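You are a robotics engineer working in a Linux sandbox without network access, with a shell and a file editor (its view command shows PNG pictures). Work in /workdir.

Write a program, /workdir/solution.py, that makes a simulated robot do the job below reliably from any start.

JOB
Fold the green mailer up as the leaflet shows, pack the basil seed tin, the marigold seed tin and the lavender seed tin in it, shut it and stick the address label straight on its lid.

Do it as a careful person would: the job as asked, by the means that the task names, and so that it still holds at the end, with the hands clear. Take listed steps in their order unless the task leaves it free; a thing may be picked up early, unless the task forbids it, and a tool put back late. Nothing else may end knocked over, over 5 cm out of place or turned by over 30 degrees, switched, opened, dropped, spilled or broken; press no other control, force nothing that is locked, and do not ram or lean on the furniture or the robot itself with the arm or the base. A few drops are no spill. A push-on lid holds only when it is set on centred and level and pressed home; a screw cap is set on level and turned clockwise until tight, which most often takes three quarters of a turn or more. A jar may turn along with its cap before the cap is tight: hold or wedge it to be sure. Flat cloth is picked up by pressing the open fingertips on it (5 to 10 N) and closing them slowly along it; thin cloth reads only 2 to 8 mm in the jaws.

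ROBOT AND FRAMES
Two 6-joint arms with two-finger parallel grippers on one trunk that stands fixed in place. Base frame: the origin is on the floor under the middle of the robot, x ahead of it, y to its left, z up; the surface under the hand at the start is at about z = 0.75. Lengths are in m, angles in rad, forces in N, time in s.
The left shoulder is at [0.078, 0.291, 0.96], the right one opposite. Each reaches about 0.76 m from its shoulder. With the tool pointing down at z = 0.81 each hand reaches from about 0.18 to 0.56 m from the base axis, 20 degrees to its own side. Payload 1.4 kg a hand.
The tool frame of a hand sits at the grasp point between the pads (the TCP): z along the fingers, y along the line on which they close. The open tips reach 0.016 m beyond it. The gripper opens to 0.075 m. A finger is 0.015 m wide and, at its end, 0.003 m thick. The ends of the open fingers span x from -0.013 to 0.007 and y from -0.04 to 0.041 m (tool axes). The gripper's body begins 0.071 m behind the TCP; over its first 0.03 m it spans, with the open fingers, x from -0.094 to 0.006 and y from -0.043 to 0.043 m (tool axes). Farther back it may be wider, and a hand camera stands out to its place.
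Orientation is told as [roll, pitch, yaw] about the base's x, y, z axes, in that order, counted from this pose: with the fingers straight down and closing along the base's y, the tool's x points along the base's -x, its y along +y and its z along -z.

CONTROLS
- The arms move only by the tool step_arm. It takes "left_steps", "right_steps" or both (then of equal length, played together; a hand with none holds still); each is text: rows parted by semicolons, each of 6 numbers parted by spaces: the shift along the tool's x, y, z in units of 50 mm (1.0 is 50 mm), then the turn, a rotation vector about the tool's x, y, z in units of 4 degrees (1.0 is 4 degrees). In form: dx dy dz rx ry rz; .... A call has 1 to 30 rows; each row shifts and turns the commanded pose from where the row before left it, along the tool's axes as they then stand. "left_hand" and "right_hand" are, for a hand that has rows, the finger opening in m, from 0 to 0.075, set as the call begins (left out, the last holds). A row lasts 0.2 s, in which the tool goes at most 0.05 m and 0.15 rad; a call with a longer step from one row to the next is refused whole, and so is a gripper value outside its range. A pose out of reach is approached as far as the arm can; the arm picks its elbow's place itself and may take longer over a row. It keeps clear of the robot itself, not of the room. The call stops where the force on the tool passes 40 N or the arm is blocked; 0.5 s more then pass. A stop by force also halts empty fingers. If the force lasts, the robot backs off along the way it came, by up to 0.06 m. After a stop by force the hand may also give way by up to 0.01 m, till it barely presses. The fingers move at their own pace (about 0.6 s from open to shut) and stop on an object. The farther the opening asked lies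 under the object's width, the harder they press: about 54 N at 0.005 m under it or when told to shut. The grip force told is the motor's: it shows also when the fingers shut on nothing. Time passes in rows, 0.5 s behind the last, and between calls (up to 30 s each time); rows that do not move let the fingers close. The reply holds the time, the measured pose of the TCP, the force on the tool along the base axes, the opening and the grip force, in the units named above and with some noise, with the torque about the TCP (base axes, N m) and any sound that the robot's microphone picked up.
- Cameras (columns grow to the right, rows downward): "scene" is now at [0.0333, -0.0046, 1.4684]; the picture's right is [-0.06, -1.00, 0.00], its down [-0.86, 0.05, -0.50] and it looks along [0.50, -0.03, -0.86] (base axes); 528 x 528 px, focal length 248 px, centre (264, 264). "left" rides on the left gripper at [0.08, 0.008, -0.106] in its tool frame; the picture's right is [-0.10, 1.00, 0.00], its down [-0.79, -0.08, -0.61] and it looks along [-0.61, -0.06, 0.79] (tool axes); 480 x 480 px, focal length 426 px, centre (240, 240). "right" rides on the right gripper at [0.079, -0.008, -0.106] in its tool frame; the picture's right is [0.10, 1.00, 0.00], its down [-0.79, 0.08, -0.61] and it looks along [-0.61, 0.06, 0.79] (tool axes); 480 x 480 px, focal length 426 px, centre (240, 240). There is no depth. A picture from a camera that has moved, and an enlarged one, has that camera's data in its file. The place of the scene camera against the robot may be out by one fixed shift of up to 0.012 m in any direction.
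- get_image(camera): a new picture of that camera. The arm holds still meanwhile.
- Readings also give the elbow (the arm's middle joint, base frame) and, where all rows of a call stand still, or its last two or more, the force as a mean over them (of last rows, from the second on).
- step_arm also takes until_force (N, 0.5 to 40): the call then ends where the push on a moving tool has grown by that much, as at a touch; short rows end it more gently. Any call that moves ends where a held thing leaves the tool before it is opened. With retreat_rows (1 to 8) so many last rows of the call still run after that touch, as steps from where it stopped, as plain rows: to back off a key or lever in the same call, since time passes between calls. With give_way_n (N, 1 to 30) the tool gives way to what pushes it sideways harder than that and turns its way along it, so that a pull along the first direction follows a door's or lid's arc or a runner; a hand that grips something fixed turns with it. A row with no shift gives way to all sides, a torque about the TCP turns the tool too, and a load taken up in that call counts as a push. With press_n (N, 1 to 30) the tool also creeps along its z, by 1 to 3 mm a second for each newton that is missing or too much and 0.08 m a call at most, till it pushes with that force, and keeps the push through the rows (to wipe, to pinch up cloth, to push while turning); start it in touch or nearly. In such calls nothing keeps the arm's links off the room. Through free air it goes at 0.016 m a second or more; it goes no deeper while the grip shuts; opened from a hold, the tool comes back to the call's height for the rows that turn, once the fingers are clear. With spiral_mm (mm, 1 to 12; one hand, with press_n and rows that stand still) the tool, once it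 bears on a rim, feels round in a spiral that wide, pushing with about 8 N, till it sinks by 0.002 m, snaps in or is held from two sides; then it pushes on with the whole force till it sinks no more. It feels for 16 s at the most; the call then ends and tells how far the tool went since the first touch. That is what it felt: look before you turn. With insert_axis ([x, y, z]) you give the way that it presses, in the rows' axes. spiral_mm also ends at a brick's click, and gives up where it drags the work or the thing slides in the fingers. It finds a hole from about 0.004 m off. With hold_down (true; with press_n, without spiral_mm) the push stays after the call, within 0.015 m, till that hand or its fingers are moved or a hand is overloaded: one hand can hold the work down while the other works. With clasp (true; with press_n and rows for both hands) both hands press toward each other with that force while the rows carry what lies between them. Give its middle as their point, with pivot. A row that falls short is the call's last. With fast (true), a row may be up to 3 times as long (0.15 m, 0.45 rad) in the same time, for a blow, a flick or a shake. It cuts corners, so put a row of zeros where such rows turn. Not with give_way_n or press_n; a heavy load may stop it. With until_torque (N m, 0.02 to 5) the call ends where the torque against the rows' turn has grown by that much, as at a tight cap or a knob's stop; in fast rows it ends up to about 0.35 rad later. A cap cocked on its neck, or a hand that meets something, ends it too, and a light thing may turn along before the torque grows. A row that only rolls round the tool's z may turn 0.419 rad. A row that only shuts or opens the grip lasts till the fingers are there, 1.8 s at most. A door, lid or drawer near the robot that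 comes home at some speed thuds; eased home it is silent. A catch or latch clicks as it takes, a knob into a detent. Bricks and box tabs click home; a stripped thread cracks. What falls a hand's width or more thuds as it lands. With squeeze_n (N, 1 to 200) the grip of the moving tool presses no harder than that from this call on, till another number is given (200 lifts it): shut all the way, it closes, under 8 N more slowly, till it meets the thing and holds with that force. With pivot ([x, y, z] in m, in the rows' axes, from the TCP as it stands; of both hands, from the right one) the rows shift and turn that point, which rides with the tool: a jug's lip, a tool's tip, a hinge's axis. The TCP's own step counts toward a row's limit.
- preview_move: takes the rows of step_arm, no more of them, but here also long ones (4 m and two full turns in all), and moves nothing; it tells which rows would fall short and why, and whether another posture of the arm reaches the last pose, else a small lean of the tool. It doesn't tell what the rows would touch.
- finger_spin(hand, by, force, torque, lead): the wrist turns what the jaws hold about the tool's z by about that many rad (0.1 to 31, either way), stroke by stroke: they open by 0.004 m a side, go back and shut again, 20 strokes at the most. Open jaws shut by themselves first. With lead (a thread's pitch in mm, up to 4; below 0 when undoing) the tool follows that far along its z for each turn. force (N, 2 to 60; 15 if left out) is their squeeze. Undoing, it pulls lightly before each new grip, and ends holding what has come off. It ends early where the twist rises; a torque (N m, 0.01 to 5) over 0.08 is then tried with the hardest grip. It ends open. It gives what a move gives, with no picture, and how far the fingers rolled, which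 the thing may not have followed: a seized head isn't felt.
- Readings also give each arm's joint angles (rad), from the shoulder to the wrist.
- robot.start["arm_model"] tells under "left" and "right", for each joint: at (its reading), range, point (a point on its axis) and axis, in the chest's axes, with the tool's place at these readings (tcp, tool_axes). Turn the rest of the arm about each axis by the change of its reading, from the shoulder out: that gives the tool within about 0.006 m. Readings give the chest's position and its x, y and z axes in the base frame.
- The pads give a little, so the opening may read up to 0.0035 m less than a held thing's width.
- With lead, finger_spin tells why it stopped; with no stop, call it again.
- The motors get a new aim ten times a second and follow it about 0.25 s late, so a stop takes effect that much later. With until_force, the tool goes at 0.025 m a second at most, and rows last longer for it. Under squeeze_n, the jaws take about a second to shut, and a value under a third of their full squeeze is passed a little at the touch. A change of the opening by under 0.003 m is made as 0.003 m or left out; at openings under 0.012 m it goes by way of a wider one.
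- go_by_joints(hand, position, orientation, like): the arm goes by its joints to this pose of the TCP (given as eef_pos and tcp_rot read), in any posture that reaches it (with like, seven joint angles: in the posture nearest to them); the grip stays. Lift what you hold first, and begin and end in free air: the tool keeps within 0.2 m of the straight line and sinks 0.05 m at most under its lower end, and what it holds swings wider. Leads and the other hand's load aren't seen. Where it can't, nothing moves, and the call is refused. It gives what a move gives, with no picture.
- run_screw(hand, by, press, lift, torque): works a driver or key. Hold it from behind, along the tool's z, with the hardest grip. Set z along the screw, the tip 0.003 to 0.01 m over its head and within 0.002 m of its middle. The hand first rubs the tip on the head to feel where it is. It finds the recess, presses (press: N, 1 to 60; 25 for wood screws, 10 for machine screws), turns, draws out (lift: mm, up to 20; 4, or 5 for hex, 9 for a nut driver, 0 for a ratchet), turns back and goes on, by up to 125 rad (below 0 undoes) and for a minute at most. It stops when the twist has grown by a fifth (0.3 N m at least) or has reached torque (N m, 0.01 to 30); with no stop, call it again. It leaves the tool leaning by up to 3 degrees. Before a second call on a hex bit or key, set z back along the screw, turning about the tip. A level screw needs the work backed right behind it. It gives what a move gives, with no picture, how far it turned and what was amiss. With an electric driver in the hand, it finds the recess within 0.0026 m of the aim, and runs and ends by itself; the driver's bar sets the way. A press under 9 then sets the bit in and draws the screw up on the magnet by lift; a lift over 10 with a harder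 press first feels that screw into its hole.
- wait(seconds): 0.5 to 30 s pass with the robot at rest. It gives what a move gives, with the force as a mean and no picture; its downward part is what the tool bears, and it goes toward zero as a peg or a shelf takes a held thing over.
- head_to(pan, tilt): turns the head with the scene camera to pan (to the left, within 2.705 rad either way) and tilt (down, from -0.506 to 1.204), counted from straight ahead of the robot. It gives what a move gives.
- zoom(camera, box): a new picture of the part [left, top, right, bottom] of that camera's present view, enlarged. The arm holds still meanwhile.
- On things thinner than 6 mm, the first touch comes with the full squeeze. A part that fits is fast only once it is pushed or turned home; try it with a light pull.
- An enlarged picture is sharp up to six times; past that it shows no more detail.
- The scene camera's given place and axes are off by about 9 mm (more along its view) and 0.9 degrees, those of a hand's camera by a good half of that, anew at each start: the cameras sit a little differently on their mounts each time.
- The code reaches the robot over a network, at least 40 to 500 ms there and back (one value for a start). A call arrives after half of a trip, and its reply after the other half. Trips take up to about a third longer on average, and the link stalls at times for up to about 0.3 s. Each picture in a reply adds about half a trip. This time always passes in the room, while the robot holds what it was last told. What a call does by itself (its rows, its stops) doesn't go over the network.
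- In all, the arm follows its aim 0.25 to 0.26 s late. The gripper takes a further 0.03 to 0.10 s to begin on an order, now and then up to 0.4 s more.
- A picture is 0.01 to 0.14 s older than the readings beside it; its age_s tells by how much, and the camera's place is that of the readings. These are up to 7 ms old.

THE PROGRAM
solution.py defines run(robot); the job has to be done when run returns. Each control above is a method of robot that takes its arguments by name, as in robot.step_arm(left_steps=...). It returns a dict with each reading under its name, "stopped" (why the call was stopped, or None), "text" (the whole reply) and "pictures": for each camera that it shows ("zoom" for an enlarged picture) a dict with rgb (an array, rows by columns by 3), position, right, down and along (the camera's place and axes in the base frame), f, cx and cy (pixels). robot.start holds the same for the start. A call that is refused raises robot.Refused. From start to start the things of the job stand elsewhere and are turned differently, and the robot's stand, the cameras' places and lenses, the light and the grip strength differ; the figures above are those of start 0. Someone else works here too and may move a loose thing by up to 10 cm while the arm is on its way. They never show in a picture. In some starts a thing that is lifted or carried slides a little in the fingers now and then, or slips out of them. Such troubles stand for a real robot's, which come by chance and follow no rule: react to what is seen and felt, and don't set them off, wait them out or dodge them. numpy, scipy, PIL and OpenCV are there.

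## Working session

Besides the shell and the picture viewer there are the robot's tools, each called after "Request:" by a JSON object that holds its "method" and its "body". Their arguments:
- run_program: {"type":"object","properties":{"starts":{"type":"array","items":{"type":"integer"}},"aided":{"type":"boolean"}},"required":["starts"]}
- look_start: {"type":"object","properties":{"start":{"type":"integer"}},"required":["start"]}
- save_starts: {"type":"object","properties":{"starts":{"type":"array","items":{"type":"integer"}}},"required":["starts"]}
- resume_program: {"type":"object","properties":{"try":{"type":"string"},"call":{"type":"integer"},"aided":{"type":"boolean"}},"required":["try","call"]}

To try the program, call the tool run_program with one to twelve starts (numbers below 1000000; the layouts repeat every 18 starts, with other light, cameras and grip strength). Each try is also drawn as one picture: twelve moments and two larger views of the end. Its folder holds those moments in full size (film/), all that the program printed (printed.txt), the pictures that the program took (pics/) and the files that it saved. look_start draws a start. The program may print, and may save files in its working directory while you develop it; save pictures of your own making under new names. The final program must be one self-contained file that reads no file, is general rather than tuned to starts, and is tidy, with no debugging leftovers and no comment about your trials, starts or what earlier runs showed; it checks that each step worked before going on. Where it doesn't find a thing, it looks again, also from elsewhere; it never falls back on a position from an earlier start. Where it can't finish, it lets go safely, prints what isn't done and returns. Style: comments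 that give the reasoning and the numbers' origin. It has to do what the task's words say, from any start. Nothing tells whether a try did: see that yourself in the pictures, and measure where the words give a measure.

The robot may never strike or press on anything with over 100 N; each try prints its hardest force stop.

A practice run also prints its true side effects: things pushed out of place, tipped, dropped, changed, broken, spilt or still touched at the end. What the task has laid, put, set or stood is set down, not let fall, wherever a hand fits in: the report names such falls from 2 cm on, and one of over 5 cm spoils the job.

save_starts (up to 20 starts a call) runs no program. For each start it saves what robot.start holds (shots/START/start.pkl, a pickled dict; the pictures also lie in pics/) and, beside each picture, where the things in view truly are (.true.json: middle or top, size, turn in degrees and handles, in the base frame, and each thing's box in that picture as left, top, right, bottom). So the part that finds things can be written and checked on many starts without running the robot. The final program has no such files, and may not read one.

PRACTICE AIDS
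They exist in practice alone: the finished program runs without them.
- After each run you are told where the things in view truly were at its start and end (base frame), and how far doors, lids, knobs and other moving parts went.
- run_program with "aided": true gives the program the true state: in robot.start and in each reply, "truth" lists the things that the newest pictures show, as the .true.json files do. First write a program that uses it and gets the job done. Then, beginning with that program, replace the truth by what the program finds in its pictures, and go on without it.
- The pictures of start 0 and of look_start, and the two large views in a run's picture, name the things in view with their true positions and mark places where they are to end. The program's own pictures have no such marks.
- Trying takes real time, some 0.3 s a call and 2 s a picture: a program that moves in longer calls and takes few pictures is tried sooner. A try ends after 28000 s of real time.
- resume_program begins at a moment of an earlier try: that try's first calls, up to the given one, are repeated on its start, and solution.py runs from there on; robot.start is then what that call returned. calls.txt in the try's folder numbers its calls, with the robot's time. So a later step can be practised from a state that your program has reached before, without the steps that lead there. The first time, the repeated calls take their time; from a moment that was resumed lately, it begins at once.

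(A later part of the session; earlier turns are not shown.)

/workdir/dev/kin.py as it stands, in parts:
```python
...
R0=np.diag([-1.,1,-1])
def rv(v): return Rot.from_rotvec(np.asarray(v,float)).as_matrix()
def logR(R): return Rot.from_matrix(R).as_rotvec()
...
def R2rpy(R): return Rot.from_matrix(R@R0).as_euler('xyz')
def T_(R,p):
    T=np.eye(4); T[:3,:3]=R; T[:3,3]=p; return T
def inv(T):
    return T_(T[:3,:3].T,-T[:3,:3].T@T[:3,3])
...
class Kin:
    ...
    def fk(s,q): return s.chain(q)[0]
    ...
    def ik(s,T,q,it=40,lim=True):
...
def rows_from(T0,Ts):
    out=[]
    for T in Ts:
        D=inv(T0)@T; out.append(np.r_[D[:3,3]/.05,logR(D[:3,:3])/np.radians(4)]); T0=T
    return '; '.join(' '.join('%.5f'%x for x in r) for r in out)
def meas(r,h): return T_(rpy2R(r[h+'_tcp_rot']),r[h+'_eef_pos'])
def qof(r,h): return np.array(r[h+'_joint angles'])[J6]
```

Request:
{"method": "run_program", "body": {"starts": [3]}}

```text
start 3: the program ran to its end; ended at 130 s after 94 calls; force stops 0; side effects: none; picture: runs/004_start3/film.png
truly, at the start (base frame, m): green mailer middle [0.461, -0.066, 0.751], turned -93.0 degrees; basil seed tin middle [0.474, 0.274, 0.782], turned -87.0 degrees; green mailer inside top [0.465, -0.066, 0.752], turned -93.0 degrees; marigold seed tin middle [0.478, 0.198, 0.782], turned -87.0 degrees; lavender seed tin middle [0.55, 0.278, 0.782], turned -87.0 degrees; address label middle [0.524, -0.42, 0.825], turned -90.0 degrees; label feeder middle [0.56, -0.42, 0.787], turned -90.0 degrees; green mailer right inner wall middle [0.453, -0.231, 0.751], turned to 0.0 degrees (shut 90.0, open 0.0); green mailer right front ear middle [0.379, -0.168, 0.751], turned to -0.0 degrees (shut 90.0, open 0.0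); green mailer right wall top middle [0.454, -0.204, 0.751], turned to 0.0 degrees (shut 90.0, open 0.0); seed tin tray middle [0.514, 0.238, 0.765], turned -87.0 degrees; green mailer right outer wall middle [0.455, -0.177, 0.751], turned to -0.0 degrees (shut 90.0, open 0.0); tomato seed tin middle [0.554, 0.202, 0.782], turned -87.0 degrees; green mailer right back ear middle [0.532, -0.176, 0.751], turned to 0.0 degrees (shut 90.0, open 0.0)
truly, at the end (base frame, m): green mailer middle [0.461, -0.066, 0.751], turned -93.0 degrees; green mailer inside top [0.465, -0.066, 0.752], turned -93.0 degrees; marigold seed tin middle [0.478, 0.198, 0.782], turned -87.0 degrees; lavender seed tin middle [0.55, 0.278, 0.782], turned -87.0 degrees; address label middle [0.524, -0.42, 0.825], turned -90.0 degrees; green mailer front wall middle [0.383, -0.062, 0.751], turned to 0.0 degrees (shut 90.0, open 0.0); green mailer right front ear middle [0.379, -0.168, 0.751], turned to -0.0 degrees (shut 90.0, open 0.0); green mailer right outer wall middle [0.455, -0.177, 0.751], turned to -0.0 degrees (shut 90.0, open 0.0); green mailer left front ear middle [0.39, 0.044, 0.751], turned to -0.0 degrees (shut 90.0, open 0.0); green mailer right wall top middle [0.454, -0.204, 0.751], turned to 0.0 degrees (shut 90.0, open 0.0); green mailer left outer wall middle [0.467, 0.045, 0.751], turned to -0.0 degrees (shut 90.0, open 0.0); green mailer back wall middle [0.539, -0.07, 0.751], turned to -0.0 degrees (shut 90.0, open 0.0); green mailer right inner wall middle [0.453, -0.231, 0.751], turned to 0.0 degrees (shut 90.0, open 0.0); green mailer left wall top middle [0.468, 0.072, 0.751], turned to 0.0 degrees (shut 90.0, open 0.0); green mailer right back ear middle [0.532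, -0.176, 0.751], turned to 0.0 degrees (shut 90.0, open 0.0); green mailer left back ear middle [0.543, 0.037, 0.751], turned to 0.0 degrees (shut 90.0, open 0.0)
truly, parts that move: green mailer right inner wall turns from 90 (shut) to 0 (open) degrees: 0 at the start, 0 to 0 on the way, 0 at the end; green mailer right front ear turns from 90 (shut) to 0 (open) degrees: -0 at the start, -0 to -0 on the way, -0 at the end; green mailer right wall top turns from 90 (shut) to 0 (open) degrees: 0 at the start, 0 to 0 on the way, 0 at the end; green mailer right outer wall turns from 90 (shut) to 0 (open) degrees: -0 at the start, -0 to -0 on the way, -0 at the end; green mailer right back ear turns from 90 (shut) to 0 (open) degrees: 0 at the start, 0 to 0 on the way, 0 at the end; green mailer left inner wall turns from 90 (shut) to 0 (open) degrees: 0 at the start, 0 to 0 on the way, 0 at the end; green mailer left front ear turns from 90 (shut) to 0 (open) degrees: -0 at the start, -0 to -0 on the way, -0 at the end; green mailer left wall top turns from 90 (shut) to 0 (open) degrees: 0 at the start, 0 to 0 on the way, 0 at the end
  [-2 -4  1 -5 35 -5] [-0.12  0.13  0.24  0.13  0.08 -0.01] | [ 0 -7  0 -5 42 -4] [-0.02 -0.15 -0.08  0.04 -0.02  0.01] |
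4 0.02  [ 0 -4  1 -5 35 -5] [-0.13  0.04  0.04  0.01  0.06 -0.02] | [ 0 -7  0 -5 31 -4] [-0.05  0.02  0.01  0.01 -0.    0.03] |
4 0.01  [ 0 -4  1 -4 22 -5] [ 0.01  0.09  0.2   0.09  0.02 -0.01] | [ 0 -7  0 -5 21 -4] [-0.05 -0.    0.17  0.17  0.07 -0.04] |
4 0  [ 0 -4  1 -5 14 -5] [-0.03 -0.07 -0.11 -0.06  0.05  0.  ] | [ 0 -7  0 -5 16 -4] [-0.08 -0.06  0.04  0.07  0.04 -0.  ] |
4 -0.03  [  0  -4   1  -5 -14  -5] [-0.06 -0.02 -0.01 -0.    0.04 -0.01] | [  0  -7   0  -2 -21  -5] [ 0.07  0.15  0.29  0.18 -0.   -0.03] |
4 0  [ 0 -4  1 -4 -5 -5] [-0.01  0.01 -0.05 -0.06 -0.03 -0.02] | [  0  -7   0   0 -11  -4] [-0.01  0.1   0.2   0.12 -0.   -0.  ] |
5 0.01  [-2 -4  1 -4 -7 -4] [ 0.05  0.01  0.24  0.17 -0.05 -0.01] | [ -2  -7   0  -2 -11  -4] [-0.01 -0.13 -0.17 -0.09 -0.01  0.03] |
5 0.02  [-2 -4  1 -4 -7  7] [-0.01  0.13  0.23  0.1  -0.01 -0.01] | [ -2  -7   0  -2 -11   3] [ 0.08 -0.08 -0.11 -0.03 -0.04 -0.04] |
5 0.03  [-2 -4  1 -4 -7 16] [-0.01  0.22  0.37  0.18 -0.   -0.04] | [ -2  -7   2  -2 -11  19] [ 0.04 -0.15 -0.41 -0.26 -0.03  0.01] |
5 0.04  [-2 -4  1 -4 -7 24] [-0.06  0.1   0.28  0.2   0.04 -0.06] | [ -2  -7   2  -2 -11  28] [ 0.02 -0.07 -0.23 -0.15 -0.03 -0.  ] |
5 0.06  [-2 -4  1 -4 -7 45] [-0.1  -0.01  0.19  0.17  0.02  0.  ] | [  0  -7   2  -2 -11  47] [ 0.03 -0.15 -0.24 -0.11 -0.06  0.01] |
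5 0.05  [-2 -4  1 -4 -7 44] [-0.05  0.18  0.33  0.2   0.02 -0.02] | [  0  -7   2  -2 -11  47] [-0.11 -0.19 -0.26 -0.13  0.04 -0.  ] |
5 0.04  [-2 -4  1 -4 -7 44] [ 0.13  0.05  0.33  0.27 -0.13 -0.01] | [  0  -7   2  -2 -11  45] [ 0.11 -0.08 -0.08 -0.02 -0.04  0.01] |
5 0.03  [-2 -4  1 -4 -7 37] [-0.04  0.05  0.3   0.21  0.01 -0.02] | [  0  -7   2  -2 -11  38] [ 0.01 -0.05 -0.03  0.01 -0.06  0.05] |
5 0.02  [-2 -4 -1 -4 -7 30] [ 0.07  0.03  0.29  0.25 -0.06  0.05] | [-2 -7  2  0 -9 30] [ 0.05  0.14  0.27  0.13 -0.05  0.02] |
5 0.01  [-2 -4 -1 -4 -7 21] [ 0.02  0.08  0.36  0.3  -0.03  0.01] | [-2 -7  2  0 -9 23] [-0.08  0.05  0.18  0.11  0.05 -0.02] |
5 0  [-2 -4 -1 -2 -7 12] [-0.09  0.19  0.28  0.14 -0.02  0.02] | [-2 -7  2 -2 -9 12] [ 0.12 -0.05 -0.02  0.03 -0.07  0.07] |
5 -0.03  [  0  -4  -1  -2  -7 -17] [ 0.02  0.14  0.34  0.23  0.02 -0.02] | [ -2  -7   2  -2  -9 -23] [ 0.03  0.03  0.13  0.12 -0.01  0.01] |
5 0  [ 0 -4 -1 -2 -7 -9] [-0.02  0.1   0.28  0.19 -0.01 -0.02] | [ -2  -7   2  -2  -9 -14] [-0.03 -0.1  -0.11 -0.05  0.    0.  ] |
```

```bash
cd /workdir; head -56 runs/004_start3/printed.txt; ls runs/004_start3/pics
cat > dev/mont.py <<'E'
import sys,glob
from PIL import Image,ImageDraw
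def mont(files,out,cols=3,size=None):
    ims=[Image.open(f).convert('RGB') for f in files]
    w=size or max(i.width for i in ims)
    W=Image.new('RGB',(w*min(cols,len(ims)),w*((len(ims)+cols-1)//cols)))
    for k,(i,f) in enumerate(zip(ims,files)):
        if size: i=i.resize((w,w),Image.LANCZOS)
        ImageDraw.Draw(i).text((3,3),f.split('/')[-1],fill=(255,255,0))
        W.paste(i,((k%cols)*w,(k//cols)*w))
    W.save(out)
if __name__=='__main__':
    a=sys.argv[1:]; cols=3;size=None
    if a[0].isdigit(): cols=int(a.pop(0))
    if a[0].isdigit(): size=int(a.pop(0))
    mont(a,'/workdir/view/a.png',cols,size)
E
python3 dev/mont.py $(ls runs/004_start3/pics/*.png | grep -v 000_)
```

```text
left [0.39090096 0.50096043 1.51429862 1.12632538 1.57071815 0.39104638] [0.4   0.482 1.539 1.124 1.566 0.349] 6.759204330691307e-08
right [0.39081948 0.50093897 1.51455069 1.12606745 1.57083705 0.3907999 ] [0.4   0.485 1.532 1.126 1.566 0.347] 4.3368666047523586e-08
0 0.01  [  9 -19  18  -2  -5  -9] [ 0.03  0.24  0.65  0.46  0.02 -0.06] | [ 10 -16  14  -2  -5  -7] [-0.    0.28  0.72  0.53  0.01 -0.05] |
0 0.02  [ 12 -19  18  -2  -5  -7] [ 0.03  0.22  0.66  0.48  0.02 -0.06] | [ 14 -16  12  -2  -5  -7] [-0.01  0.38  0.86  0.55  0.03 -0.07] |
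0 0.03  [ 24 -19  17  -2  -5  -7] [-0.14  0.15  0.58  0.46  0.09 -0.03] | [ 26 -16  12  -2  -5  -7] [-0.03  0.21  0.73  0.56  0.03 -0.09] |
0 0.04  [ 35 -18  17  -2  -5  -7] [-0.21  0.24  0.68  0.48  0.12 -0.1 ] | [ 37 -16  12  -2  -5  -7] [ 0.01  0.15  0.57  0.43  0.01 -0.06] |
0 0.06  [ 56 -18  13  -2  -5  -7] [-0.1   0.34  0.79  0.51  0.08 -0.12] | [ 56 -16  12  -2  -5  -5] [-0.04  0.17  0.63  0.48  0.01 -0.09] |
0 0.05  [ 52 -14   8   0  -5  -7] [ 0.06  0.35  0.95  0.66  0.03 -0.08] | [ 52 -16  10  -2  -5  -7] [ 0.06  0.22  0.57  0.4  -0.06 -0.01] |
0 0.04  [ 47 -14   8   0  -5  -7] [ 0.08  0.28  0.82  0.59 -0.05 -0.05] | [ 47 -14  10  -2  -5  -5] [ 0.1   0.11  0.47  0.38 -0.04 -0.05] |
0 0.03  [ 38 -14   8   0  -5  -7] [ 0.07  0.27  0.63  0.4  -0.02 -0.  ] | [ 38 -14  10  -2  -5  -4] [ 0.1   0.08  0.44  0.37 -0.03 -0.07] |
0 0.02  [ 28 -14   8  -2  -5  -7] [ 0.21  0.25  0.64  0.42 -0.08 -0.06] | [ 28 -14  10  -2  -5  -5] [ 0.07  0.19  0.54  0.35 -0.06 -0.01] |
0 0.01  [ 16 -14   8  -2  -5  -7] [ 0.17  0.22  0.56  0.38 -0.05 -0.02] | [ 16 -14  10  -2  -5  -5] [ 0.17  0.22  0.58  0.41 -0.08 -0.01] |
0 0  [  9 -14   8  -2  -5  -5] [ 0.02  0.11  0.4   0.3   0.01 -0.02] | [  7 -14   9  -2  -5  -5] [ 0.23  0.14  0.51  0.38 -0.07 -0.02] |
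0 -0.03  [-26 -16   8  -2  -4  -7] [ 0.11  0.22  0.63  0.43 -0.04 -0.05] | [-24 -14   9  -2  -4  -5] [ 0.02  0.18  0.53  0.39 -0.03 -0.02] |
0 0  [ -9 -14   8  -2  -4  -7] [ 0.07  0.16  0.5   0.39 -0.   -0.01] | [ -2 -14   9  -2  -4  -5] [-0.13  0.24  0.52  0.35  0.02 -0.01] |
1 0.01  [ -9 -12   8  -2  -5  -7] [-0.09  0.05  0.44  0.39  0.02 -0.03] | [ -2 -12   9  -2  -5  -5] [-0.05  0.1   0.44  0.36  0.03 -0.05] |
1 0.02  [-9 -2  8 -2 -5 -7] [-0.02  0.07  0.49  0.39  0.03 -0.05] | [-2 -2  9 -2 -4 -5] [-0.12  0.06  0.41  0.38  0.05 -0.04] |
1 0.03  [-7  7  8 -4 -5 -7] [ 0.01  0.13  0.46  0.37  0.04 -0.04] | [ 0  9  9 -2 -4 -5] [-0.16 -0.11  0.27  0.36  0.03 -0.07] |
1 0.04  [-7 17 10 -4 -5 -7] [-0.12  0.1   0.44  0.37  0.09 -0.03] | [-2 21  9 -2 -4 -5] [-0.04  0.01  0.42  0.39  0.03 -0.05] |
1 0.06  [-7 44 10 -4 -5 -5] [ 0.03  0.25  0.65  0.44 -0.   -0.07] | [ 0 42  9  0 -5 -5] [-0.05  0.18  0.58  0.44  0.02 -0.04] |
1 0.05  [-5 44 10 -2 -5 -5] [ 0.    0.2   0.47  0.34  0.02 -0.05] | [ 0 42  9  1 -4 -5] [-0.01  0.32  0.73  0.44  0.03 -0.06] |
1 0.04  [-5 44  8 -2 -5 -5] [-0.07  0.16  0.34  0.19  0.04 -0.03] | [-2 40  9  0 -4 -5] [ 0.09  0.08  0.19  0.11 -0.07  0.02] |
1 0.03  [-5 42  8 -2 -5 -5] [-0.08  0.26  0.25  0.05  0.08 -0.04] | [ 0 40  7  1 -4 -5] [ 0.08  0.24  0.3   0.11 -0.06 -0.01] |
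1 0.02  [-5 42  6 -2 -4 -5] [-0.21  0.17 -0.05 -0.17  0.08 -0.01] | [-2 38  7  0 -4 -5] [-0.    0.19 -0.15 -0.27  0.    0.03] |
1 0.01  [-5 38  6  0 -5 -5] [-0.11  0.12 -0.16 -0.23  0.07 -0.01] | [ 0 38  7  0 -4 -5] [-0.05  0.09 -0.25 -0.32  0.06 -0.04] |
1 0  [-5 23  4  0 -5 -5] [-0.04 -0.07 -0.45 -0.4  -0.02 -0.03] | [-2 24  7  0 -4 -5] [-0.13  0.2  -0.22 -0.33  0.03  0.02] |
1 -0.03  [-5 -7  3  0 -4 -5] [-0.05  0.17 -0.15 -0.26  0.01  0.  ] | [ -2 -12   5  -2  -5  -5] [ 0.01 -0.09 -0.43 -0.37  0.02  0.01] |
1 0  [-5 -5  4 -4 -5 -7] [ 0.03 -0.02 -0.04 -0.01 -0.04  0.01] | [ -2 -12   7  -2  -4  -5] [ 0.03  0.02  0.06  0.   -0.03 -0.02] |
2 0.01  [-4 -5  4 -2 -4 -5] [ 0.02 -0.24 -0.32 -0.14 -0.05 -0.01] | [ -2 -12   7  -2  -4  -5] [-0.05 -0.12 -0.17 -0.06  0.02  0.  ] |
2 0.02  [-5 -5 17 -2 -4 -5] [-0.   -0.35 -0.47 -0.21 -0.08  0.05] | [  0 -11  10  -2  -4  -5] [-0.03 -0.23 -0.23 -0.06  0.02 -0.01] |
2 0.03  [-4 -5 27 -2 -5 -5] [-0.09 -0.24 -0.43 -0.25  0.03  0.01] | [  0 -11  19   0  -4  -5] [-0.04 -0.29 -0.36 -0.13 -0.02  0.01] |
2 0.04  [-4 -5 31  0 -5 -5] [-0.08 -0.15 -0.29 -0.15  0.03  0.01] | [ -2 -11  31   0  -4  -5] [ 0.06 -0.25 -0.3  -0.1  -0.01 -0.02] |
2 0.06  [-4 -4 53  0 -5 -5] [-0.05 -0.22 -0.31 -0.15 -0.01 -0.01] | [  0 -11  42   1  -4  -5] [-0.03 -0.25 -0.28 -0.1   0.01  0.02] |
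2 0.05  [-4 -4 55  0 -4 -5] [-0.04  0.18  0.34  0.2   0.01 -0.05] | [  0 -11  44   1  -5  -5] [-0.14 -0.13  0.01  0.11  0.03  0.01] |
2 0.04  [-4 -4 53  0 -5 -5] [-0.12  0.28  0.64  0.4   0.03 -0.03] | [  0 -11  42   1  -4  -5] [ 0.07  0.06  0.43  0.35 -0.03 -0.02] |
2 0.03  [-4 -4 43  0 -5 -5] [ 0.07  0.31  0.68  0.44  0.02 -0.05] | [ -2 -11  42   0  -4  -5] [-0.03  0.1   0.24  0.16  0.01 -0.01] |
2 0.02  [-4 -5 36  0 -4 -5] [-0.15  0.32  0.62  0.37  0.1  -0.04] | [ -2 -11  35   0  -4  -5] [ 0.1   0.28  0.72  0.48 -0.03  0.02] |
2 0.01  [-4 -5 25  0 -4 -5] [-0.08  0.31  0.62  0.39  0.08 -0.07] | [  0 -11  21   0  -4  -5] [ 0.12  0.19  0.59  0.42 -0.09 -0.02] |
2 0  [-2 -5 11  0 -4 -5] [-0.03  0.4   0.76  0.47  0.05 -0.07] | [ -2 -11  12   0  -4  -5] [-0.03  0.38  0.83  0.53  0.06 -0.04] |
2 -0.03  [ -4  -5 -17  -2  -4  -5] [-0.05  0.27  0.5   0.29  0.06 -0.06] | [ -2 -11 -23   0  -4  -5] [ 0.15  0.29  0.62  0.4  -0.04 -0.03] |
2 0  [-2 -5 -6 -2 -4 -5] [-0.07 -0.27 -0.31 -0.12  0.02 -0.01] | [ -2 -11 -11   0  -4  -5] [-0.06 -0.29 -0.32 -0.09 -0.    0.01] |
3 0.01  [-2 -5 -6 -2 -4 -5] [ 0.01 -0.2  -0.37 -0.24  0.02 -0.03] | [ -2 -11 -11   8  -4  -5] [ 0.06 -0.05  0.04  0.06  0.   -0.02] |
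3 0.02  [-2 -5 -4  5 -5 -5] [-0.08 -0.17 -0.32 -0.2   0.03  0.02] | [ -2  -9 -11  12  -4  -5] [-0.01 -0.24 -0.2  -0.    0.01  0.04] |
3 0.03  [-2 -4 -4 26 -4 -5] [-0.06 -0.01  0.17  0.14  0.04 -0.02] | [  0 -11  -4  19  -4  -5] [-0.03 -0.26 -0.41 -0.21  0.01  0.  ] |
3 0.04  [-2 -5 -4 28 -4 -5] [-0.1  -0.18 -0.35 -0.23  0.03 -0.01] | [ 0 -9 -4 31 -4 -5] [-0.06 -0.17 -0.12  0.   -0.03 -0.01] |
3 0.06  [-2 -5 -4 54 -4 -5] [-0.13  0.05  0.15  0.1   0.07 -0.  ] | [ 0 -9 -4 56 -4 -4] [-0.03  0.02  0.24  0.2   0.01 -0.05] |
3 0.05  [-2 -4 -4 54 -4 -5] [ 0.1   0.    0.22  0.2  -0.02 -0.06] | [ 0 -9 -4 56 -4 -5] [ 0.03  0.1   0.46  0.36  0.03 -0.05] |
3 0.04  [-4 -5 -4 45 -5 -5] [-0.1  -0.08 -0.16 -0.09  0.01 -0.  ] | [-2 -9 -4 52 -4 -5] [-0.05  0.12  0.33  0.23  0.03 -0.01] |
3 0.03  [-2 -4 -4 36 -5 -5] [ 0.02 -0.1  -0.02  0.06 -0.01  0.01] | [ 0 -9 -4 45 -4 -5] [-0.14  0.05  0.25  0.24  0.05  0.01] |
3 0.02  [-2 -4 -4 28 -5 -5] [ 0.   -0.02 -0.06 -0.01 -0.02 -0.01] | [ 0 -9 -4 36 -4 -5] [ 0.03  0.01  0.26  0.26 -0.04 -0.03] |
3 0.01  [-2 -4 -4 19 -4 -5] [ 0.04 -0.08 -0.06  0.   -0.06  0.04] | [ 0 -9 -4 21 -4 -5] [-0.02 -0.1   0.1   0.18  0.01 -0.02] |
3 0  [-2 -4 -4 12 -4 -5] [-0.03 -0.06 -0.07 -0.02  0.01 -0.01] | [ 0 -9 -4 10 -4 -4] [-0.04 -0.1  -0.01  0.05 -0.04 -0.03] |
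3 -0.03  [ -2  -4  -4 -26  -4  -5] [-0.05 -0.27 -0.41 -0.2  -0.01  0.03] | [  0  -9  -4 -21  -4  -4] [-0.15 -0.13 -0.15 -0.02  0.05 -0.02] |
3 0  [ -2  -4  -1 -12  -4  -5] [-0.03 -0.2  -0.25 -0.11  0.05 -0.05] | [ 0 -9 -4 -9 -4 -5] [ 0.04 -0.13 -0.08  0.01 -0.02 -0.03] |
4 0.01  [ -2  -4  -1 -11   2  -5] [-0.07  0.05 -0.05 -0.1   0.06 -0.04] | [ -2  -9   0 -11  -2  -5] [-0.07 -0.21 -0.32 -0.16 -0.02  0.02] |
4 0.02  [ -2  -4  -1 -11  10  -5] [-0.05 -0.13 -0.15 -0.05  0.04 -0.03] | [ 0 -9  0 -5  7 -5] [ 0.02  0.12  0.34  0.24 -0.03  0.01] |
000_left.json
000_left.png
000_right.json
000_right.png
000_scene.json
000_scene.png
105_left.json
105_left.png
109_left.json
109_left.png
112_left.json
112_left.png
114_left.json
114_left.png
115_right.json
115_right.png
```

View /workdir/view/a.png

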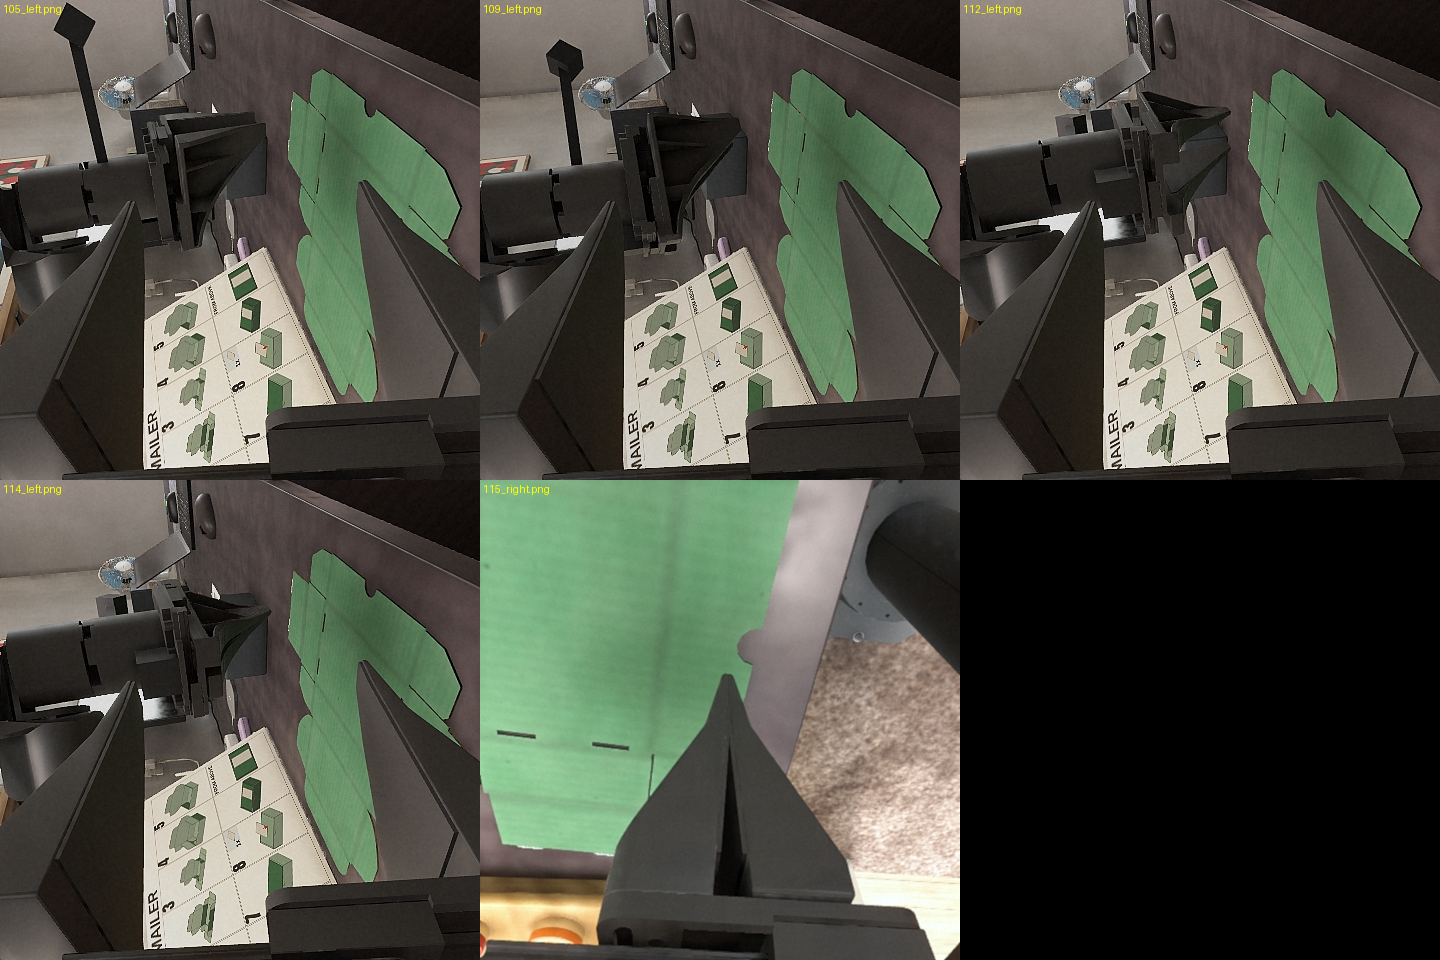

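```bash
cd /workdir; cat > dev/mot.py <<'E'
DB=np.array([.006,.020,.010,.009,.011,.012])
def interp(A,B,n):
    w=logR(B[:3,:3]@A[:3,:3].T)
    return [T_(rv(w*k/n)@A[:3,:3],A[:3,3]+(B[:3,3]-A[:3,3])*k/n) for k in range(1,n+1)]
def nsteps(A,B,ds,da):
    return max(1,int(np.ceil(max(np.linalg.norm(B[:3,3]-A[:3,3])/ds,np.linalg.norm(logR(B[:3,:3]@A[:3,:3].T))/da)-1e-6)))
class Hand:
    def __init__(s,st,h):
        s.h=h; s.k=Kin(MODEL[h],np.array([0,0,.96]))
        s.q=qof(st,h); s.des=meas(st,h); s.cmd=s.des.copy(); s.off=np.zeros(6); s.qd=s.q.copy()
class Bot:
    def __init__(s,robot,state=None):
        global MODEL
        s.rb=robot; s.r=robot.start; s.n=0
        MODEL=pickle.load(open('/workdir/shots/3/start.pkl','rb'))['arm_model']
        s.H={h:Hand(s.r,h) for h in('left','right')}
        s.truth={}
        s.note(s.r)
    def note(s,r):
        s.r=r
        for t in r.get('truth',[]): s.truth[t['name']]=t
        for h,H in s.H.items(): H.q=qof(r,h)
    def pose(s,h): return meas(s.r,h)
    def joints(s,h,T):
        H=s.H[h]; r=s.rb.go_by_joints(hand=h,position=list(T[:3,3]),orientation=list(R2rpy(T[:3,:3]))); s.note(r)
        H.cmd=T.copy(); H.des=T.copy(); H.off[:]=0; H.qd=H.k.ik(T,H.q)[0]
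    def play(s,paths,grip={},comp=True,**kw):
        n=max(len(p) for p in paths.values())
        for a in range(0,n,30):
            args=dict(kw)
            for h,p in paths.items():
                H=s.H[h]; p=(list(p)+[p[-1]]*(n-len(p)))[a:a+30]; C=[]
                for T in p:
                    q,e=H.k.ik(T,H.qd)
                    if e>2e-3: print('IK',h,round(e,4),np.round(q,2))
                    if comp: H.off=np.clip(H.off+(q-H.qd)*8,-DB,DB)
                    H.qd=q; C.append(T@inv(H.k.fk(q))@H.k.fk(q+H.off))
                args[h+'_steps']=rows_from(H.cmd,C); H.cmd=C[-1]; H.des=p[-1]
                if h in grip: args[h+'_hand']=grip[h]
            r=s.rb.step_arm(**args); s.note(r)
            if r['stopped']: print('STOP',r['stopped']); break
        return r
    def go(s,ds=.03,da=.09,grip={},**tg):
        P={h:[] for h in tg}; cur={h:s.H[h].des for h in tg}
        tg={h:(v if isinstance(v,list) else [v]) for h,v in tg.items()}
        for i in range(max(map(len,tg.values()))):
            nx={h:v[min(i,len(v)-1)] for h,v in tg.items()}
            n=max(nsteps(cur[h],nx[h],ds,da) for h in tg)
            for h in tg: P[h]+=interp(cur[h],nx[h],n)
            cur=nx
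        return s.play(P,grip)
    def grip(s,h,w,n=3,**kw): return s.play({h:[s.H[h].des]*n},{h:w},**kw)
    def rep(s,tag,*hs):
        o=tag
        for h in hs:
            M=s.pose(h); D=s.H[h].des
            o+=' %s p=%s err=%s rot=%s F=%s w=%.4f'%(h[0],np.round(M[:3,3],4),np.round((M[:3,3]-D[:3,3])*1000,1),np.round(np.degrees(logR(M[:3,:3]@D[:3,:3].T)),1),s.r[h+'_ft_force'],s.r[h+'_gripper_width'])
        ex=[l for l in s.r['text'].split('\n') if 'sound' in l or 'heard' in l or 'click' in l]
        print(o,*ex)
    def ang(s,tag=''):
        print(tag,{t['name'][13:]:t['now'] for t in s.r.get('truth',[]) if 'now' in t and abs(t['now'])>.5},[ (t['centre'],t['yaw'],t['tilt']) for t in s.r.get('truth',[]) if t['name']=='green mailer'])
    def look(s,P,half=.2,cam='scene'):
        c=s.cam if hasattr(s,'cam') else s.rb.start['pictures']['scene']
        d=np.array(P)-c['position']; z=d@c['along']; u=c['cx']+c['f']*d@c['right']/z; v=c['cy']+c['f']*d@c['down']/z; w=max(44,half*c['f']/z)
        r=s.rb.zoom(camera='scene',box=[int(u-w),int(v-w),int(u+w),int(v+w)]); s.r=dict(s.r,truth=r.get('truth',[]))
        for t in r.get('truth',[]): s.truth[t['name']]=t
        return r['pictures']['zoom']
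    def pic(s,cam):
        r=s.rb.get_image(camera=cam); s.r=dict(s.r,truth=r.get('truth',[]))
        for t in r.get('truth',[]): s.truth[t['name']]=t
        return r['pictures'][cam]
def Rz(d): return rv([0,0,np.radians(d)])
def Ry(d): return rv([0,np.radians(d),0])
def Rx(d): return rv([np.radians(d),0,0])
def tip(p,R): return T_(R,np.array(p)-R@np.array([0,0,.016]))
E
cat > dev/e2.py <<'E'
def run(robot):
    b=Bot(robot); m=b.truth['green mailer']; B=T_(Rz(m['yaw']),[m['centre'][0],m['centre'][1],.75])
    P=lambda x,y,z:(B@np.array([x,y,z,1]))[:3]
    RL=Rz(-70)@Ry(-35)@R0; RR=Rz(20)@Ry(-35)@R0
    b.joints('left',tip(P(-.05,.02,.1),RL)); b.joints('right',tip(P(.05,-.12,.1),RR))
    b.grip('left',0); b.grip('right',0)
    for z in (.03,.015,.01,.006,.002,-.002,-.006,-.010,-.014):
        b.go(left=tip(P(-.05,.02,z),RL),right=tip(P(.05,-.12,max(z,-.006)),RR)); b.rep('z%g'%z,'left','right')
    b.look(P(0,0,0)); b.pic('right'); b.pic('left')
    for y in (-.11,-.10,-.09,-.08):
        b.go(right=tip(P(.05,y,-.004),RR),ds=.005); b.rep('y%g'%y,'left','right')
    b.look(P(0,0,0)); b.pic('right'); b.ang()
    for a in range(0,130,10):
        r=.03; b.go(right=tip(P(.05,-.054-r*np.cos(np.radians(a)),r*np.sin(np.radians(a))),RR),ds=.005); b.rep('a%g'%a,'right')
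        if a%30==0: b.look(P(0,0,0)); b.ang()
    b.go(right=[tip(P(.05,-.12,.03),RR),tip(P(.05,-.15,.1),RR)])
    b.look(P(0,0,0)); b.ang()
E
cat dev/kin.py dev/mot.py dev/e2.py > solution.py
```

```text
(no output)
```

Request:
{"method": "run_program", "body": {"starts": [3], "aided": true}}

```text
start 3: the program ran to its end; ended at 38 s after 42 calls; force stops 1, the hardest at 41 N; side effects: sp mailer is still touched; picture: runs/005_start3/film.png
truly, at the start (base frame, m): green mailer middle [0.461, -0.066, 0.751], turned -93.0 degrees; basil seed tin middle [0.474, 0.274, 0.782], turned -87.0 degrees; green mailer inside top [0.465, -0.066, 0.752], turned -93.0 degrees; marigold seed tin middle [0.478, 0.198, 0.782], turned -87.0 degrees; lavender seed tin middle [0.55, 0.278, 0.782], turned -87.0 degrees; address label middle [0.524, -0.42, 0.825], turned -90.0 degrees; label feeder middle [0.56, -0.42, 0.787], turned -90.0 degrees; green mailer right inner wall middle [0.453, -0.231, 0.751], turned to 0.0 degrees (shut 90.0, open 0.0); green mailer right front ear middle [0.379, -0.168, 0.751], turned to -0.0 degrees (shut 90.0, open 0.0); green mailer right wall top middle [0.454, -0.204, 0.751], turned to 0.0 degrees (shut 90.0, open 0.0); seed tin tray middle [0.514, 0.238, 0.765], turned -87.0 degrees; green mailer right outer wall middle [0.455, -0.177, 0.751], turned to -0.0 degrees (shut 90.0, open 0.0); tomato seed tin middle [0.554, 0.202, 0.782], turned -87.0 degrees; green mailer right back ear middle [0.532, -0.176, 0.751], turned to 0.0 degrees (shut 90.0, open 0.0)
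truly, at the end (base frame, m): green mailer middle [0.466, -0.07, 0.751], turned -93.0 degrees; basil seed tin middle [0.474, 0.274, 0.782], turned -87.0 degrees; green mailer inside top [0.47, -0.071, 0.752], turned -93.0 degrees; marigold seed tin middle [0.478, 0.198, 0.782], turned -87.0 degrees; lavender seed tin middle [0.55, 0.278, 0.782], turned -87.0 degrees; address label middle [0.524, -0.42, 0.825], turned -90.0 degrees; green mailer left outer wall middle [0.472, 0.04, 0.751], turned to 0.0 degrees (shut 90.0, open 0.0); green mailer left back ear middle [0.549, 0.032, 0.751], turned to 0.0 degrees (shut 90.0, open 0.0); green mailer left wall top middle [0.473, 0.068, 0.751], turned to -0.0 degrees (shut 90.0, open 0.0); green mailer back wall middle [0.544, -0.075, 0.751], turned to -0.0 degrees (shut 90.0, open 0.0); green mailer left inner wall middle [0.475, 0.095, 0.751], turned to -0.0 degrees (shut 90.0, open 0.0); green mailer left front ear middle [0.395, 0.04, 0.751], turned to 0.0 degrees (shut 90.0, open 0.0); green mailer front wall middle [0.388, -0.066, 0.751], turned to 0.0 degrees (shut 90.0, open 0.0); green mailer left lid wing middle [0.629, 0.017, 0.751], turned to 0.0 degrees (shut 90.0, open 0.0); green mailer lid middle [0.622, -0.079, 0.751], turned to 0.0 degrees (shut 90.0, open 0.0); green mailer right front ear middle [0.383, -0.173, 0.751], turned to 0.0 degrees (shut 90.0, open 0.0)
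truly, parts that move: green mailer right inner wall turns from 90 (shut) to 0 (open) degrees: 0 at the start, 0 to 0 on the way, 0 at the end; green mailer right front ear turns from 90 (shut) to 0 (open) degrees: -0 at the start, -0 to -0 on the way, 0 at the end; green mailer right wall top turns from 90 (shut) to 0 (open) degrees: 0 at the start, 0 to 0 on the way, -0 at the end; green mailer right outer wall turns from 90 (shut) to 0 (open) degrees: -0 at the start, -0 to -0 on the way, 0 at the end; green mailer right back ear turns from 90 (shut) to 0 (open) degrees: 0 at the start, 0 to 0 on the way, 0 at the end; green mailer left outer wall turns from 90 (shut) to 0 (open) degrees: -0 at the start, -0 to -0 on the way, 0 at the end; green mailer left wall top turns from 90 (shut) to 0 (open) degrees: 0 at the start, 0 to 0 on the way, -0 at the end; green mailer left back ear turns from 90 (shut) to 0 (open) degrees: 0 at the start, 0 to 0 on the way, 0 at the end
 25.9] w=0.0000
y-0.1 l p=[ 0.4849 -0.0145  0.7762] err=[ 4.4 -6.  27.1] rot=[-1.6 -0.8  0.2] F=[-4.0, 4.2, 11.5] w=0.0000 r p=[ 0.3307 -0.1154  0.767 ] err=[-19.2  -1.6   7.9] rot=[-0.5  3.2  1.5] F=[-16.6, -5.3, 30.9] w=0.0000
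y-0.09 l p=[ 0.4849 -0.0145  0.7761] err=[ 4.4 -6.  27. ] rot=[-1.6 -0.8  0.1] F=[-3.9, 3.0, 12.1] w=0.0000 r p=[ 0.3311 -0.1161  0.7657] err=[-28.8  -1.7   6.6] rot=[-0.8  5.6  2. ] F=[-18.9, -5.8, 33.8] w=0.0000
STOP stopped in row 2 (right hand): the force on the tool passed its limit at 41 N (the readings are from after the stop); the commanded pose is now the measured one
y-0.08 l p=[ 0.4851 -0.0149  0.7793] err=[ 4.6 -6.4 30.2] rot=[-2.  -0.8  0.1] F=[0.9, 1.4, 1.9] w=0.0000 r p=[ 0.333  -0.1138  0.7685] err=[-36.9   1.1   9.4] rot=[-0.2  6.5  2.4] F=[-0.4, 0.9, 3.3] w=0.0000
 {} [([0.466, -0.07, 0.751], -93.0, 0)]
a0 r p=[ 0.3296 -0.113   0.7756] err=[-36.3   1.7  12.5] rot=[-0.   5.4  1.5] F=[2.1, 0.0, -1.0] w=0.0000
 {} [([0.466, -0.07, 0.751], -93.0, 0)]
a10 r p=[ 0.3308 -0.1144  0.7793] err=[-35.5   0.3  11. ] rot=[-0.2  5.5  1.1] F=[0.6, 0.0, -0.6] w=0.0000
a20 r p=[ 0.3328 -0.1138  0.784 ] err=[-34.9   1.   10.6] rot=[-0.3  5.4  1.3] F=[0.0, 0.5, -1.3] w=0.0000
a30 r p=[ 0.3344 -0.1152  0.788 ] err=[-35.5  -0.3   9.9] rot=[-0.3  5.2  1.5] F=[0.0, 0.2, -1.5] w=0.0000
 {} [([0.466, -0.07, 0.751], -93.0, 0)]
a40 r p=[ 0.3374 -0.1156  0.7916] err=[-35.5  -0.6   9.2] rot=[-0.3  5.2  1.5] F=[-0.4, 0.1, -1.3] w=0.0000
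a50 r p=[ 0.3417 -0.115   0.795 ] err=[-34.9   0.2   8.9] rot=[-0.3  5.2  1.6] F=[-0.3, 1.0, -2.0] w=0.0000
a60 r p=[ 0.3471 -0.115   0.7988] err=[-33.8   0.5   9.7] rot=[-0.3  5.2  1.5] F=[0.7, -0.7, 0.0] w=0.0000
 {} [([0.466, -0.07, 0.751], -93.0, 0)]
a70 r p=[ 0.3507 -0.1153  0.8008] err=[-34.9   0.4   9.5] rot=[-0.2  5.2  1.5] F=[-1.1, -0.7, 0.9] w=0.0000
a80 r p=[ 0.3557 -0.1159  0.7989] err=[-34.9   0.1   6.2] rot=[-0.4  5.6  1.5] F=[-1.7, 0.1, -0.5] w=0.0000
a90 r p=[ 0.3595 -0.1167  0.7984] err=[-36.3  -0.5   5.3] rot=[-0.5  5.7  1.5] F=[-1.6, -1.3, -0.1] w=0.0000
 {} [([0.466, -0.07, 0.751], -93.0, 0)]
a100 r p=[ 0.3644 -0.1169  0.7977] err=[-36.6  -0.4   5. ] rot=[-0.5  5.7  1.5] F=[-1.7, -1.5, 0.5] w=0.0000
a110 r p=[ 0.3692 -0.1174  0.7957] err=[-36.9  -0.6   4.4] rot=[-0.6  5.9  1.5] F=[-2.0, -0.6, 0.7] w=0.0000
a120 r p=[ 0.3755 -0.1162  0.7943] err=[-35.3   0.8   5.2] rot=[-0.5  5.7  1.7] F=[-1.8, -0.2, 0.0] w=0.0000
 {} [([0.466, -0.07, 0.751], -93.0, 0)]
 {} [([0.466, -0.07, 0.751], -93.0, 0)]
```

```bash
cd /workdir; head -14 runs/005_start3/printed.txt; python3 dev/mont.py $(ls runs/005_start3/pics/*.png | grep -v 000_ | head -5)
```

```text
z0.03 l p=[ 0.4749 -0.0062  0.791 ] err=[-5.6  2.3 -2.1] rot=[0.9 1.3 0.5] F=[0.1, -0.2, 1.9] w=0.0000 r p=[ 0.3225 -0.1194  0.7886] err=[-7.4 -6.6 -4.5] rot=[-1.4  1.9  0.3] F=[-0.4, 1.4, 1.4] w=0.0000
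z0.015 l p=[ 0.4787 -0.0084  0.7799] err=[-1.8  0.1  1.8] rot=[0.4 0.5 0.4] F=[-0.3, 0.2, 0.7] w=0.0000 r p=[ 0.3245 -0.1172  0.7742] err=[-5.4 -4.4 -3.9] rot=[-1.   1.3  0.2] F=[1.6, 0.3, 1.6] w=0.0000
z0.01 l p=[ 0.4802 -0.0095  0.7783] err=[-0.3 -1.   5.2] rot=[0.1 0.1 0.4] F=[0.2, 0.0, 1.3] w=0.0000 r p=[ 0.3274 -0.1151  0.771 ] err=[-2.5 -2.3 -2.1] rot=[-0.5  0.7  0.2] F=[0.4, -0.1, 1.8] w=0.0000
z0.006 l p=[ 0.4805 -0.0097  0.7779] err=[ 0.  -1.2  8.8] rot=[-0.  -0.   0.5] F=[-0.2, 0.0, 3.8] w=0.0000 r p=[ 0.3283 -0.1142  0.7684] err=[-1.6 -1.4 -0.7] rot=[-0.4  0.6  0.2] F=[-2.1, -0.9, 4.4] w=0.0000
z0.002 l p=[ 0.4813 -0.0104  0.7776] err=[ 0.8 -1.9 12.5] rot=[-0.1 -0.2  0.5] F=[-1.4, 0.8, 4.5] w=0.0000 r p=[ 0.3281 -0.114   0.768 ] err=[-1.8 -1.2  2.9] rot=[-0.3  0.4  0.2] F=[-4.8, -2.5, 13.9] w=0.0000
z-0.002 l p=[ 0.482  -0.0111  0.7773] err=[ 1.5 -2.6 16.2] rot=[-0.4 -0.4  0.5] F=[-2.0, 2.9, 9.1] w=0.0000 r p=[ 0.3279 -0.1141  0.7675] err=[-2.  -1.3  6.4] rot=[-0.3  0.3  0.2] F=[-6.8, -3.4, 16.8] w=0.0000
z-0.006 l p=[ 0.4831 -0.0121  0.7768] err=[ 2.6 -3.6 19.7] rot=[-0.6 -0.6  0.3] F=[-1.9, 3.6, 10.0] w=0.0000 r p=[ 0.3279 -0.1142  0.7672] err=[-2.  -1.4 10.1] rot=[-0.4  0.1  0.2] F=[-9.2, -4.4, 22.9] w=0.0000
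z-0.01 l p=[ 0.484  -0.013   0.7766] err=[ 3.5 -4.5 23.5] rot=[-1.2 -0.7  0.3] F=[-2.7, 3.5, 8.4] w=0.0000 r p=[ 0.3279 -0.1142  0.7671] err=[-2.  -1.4 10. ] rot=[-0.4 -0.2  0.2] F=[-9.4, -5.5, 24.5] w=0.0000
z-0.014 l p=[ 0.4848 -0.0143  0.7763] err=[ 4.3 -5.8 27.2] rot=[-1.5 -0.8  0.2] F=[-4.0, 3.5, 11.4] w=0.0000 r p=[ 0.3279 -0.1143  0.7671] err=[-2.  -1.5 10. ] rot=[-0.4 -0.2  0.2] F=[-10.7, -4.9, 24.1] w=0.0000
y-0.11 l p=[ 0.4848 -0.0144  0.7762] err=[ 4.3 -5.9 27.1] rot=[-1.6 -0.8  0.2] F=[-3.8, 4.5, 10.8] w=0.0000 r p=[ 0.3294 -0.1148  0.767 ] err=[-10.5  -1.5   7.9] rot=[-0.7  1.3  0.9] F=[-15.0, -5.0, 25.9] w=0.0000
y-0.1 l p=[ 0.4849 -0.0145  0.7762] err=[ 4.4 -6.  27.1] rot=[-1.6 -0.8  0.2] F=[-4.0, 4.2, 11.5] w=0.0000 r p=[ 0.3307 -0.1154  0.767 ] err=[-19.2  -1.6   7.9] rot=[-0.5  3.2  1.5] F=[-16.6, -5.3, 30.9] w=0.0000
y-0.09 l p=[ 0.4849 -0.0145  0.7761] err=[ 4.4 -6.  27. ] rot=[-1.6 -0.8  0.1] F=[-3.9, 3.0, 12.1] w=0.0000 r p=[ 0.3311 -0.1161  0.7657] err=[-28.8  -1.7   6.6] rot=[-0.8  5.6  2. ] F=[-18.9, -5.8, 33.8] w=0.0000
STOP stopped in row 2 (right hand): the force on the tool passed its limit at 41 N (the readings are from after the stop); the commanded pose is now the measured one
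y-0.08 l p=[ 0.4851 -0.0149  0.7793] err=[ 4.6 -6.4 30.2] rot=[-2.  -0.8  0.1] F=[0.9, 1.4, 1.9] w=0.0000 r p=[ 0.333  -0.1138  0.7685] err=[-36.9   1.1   9.4] rot=[-0.2  6.5  2.4] F=[-0.4, 0.9, 3.3] w=0.0000
```

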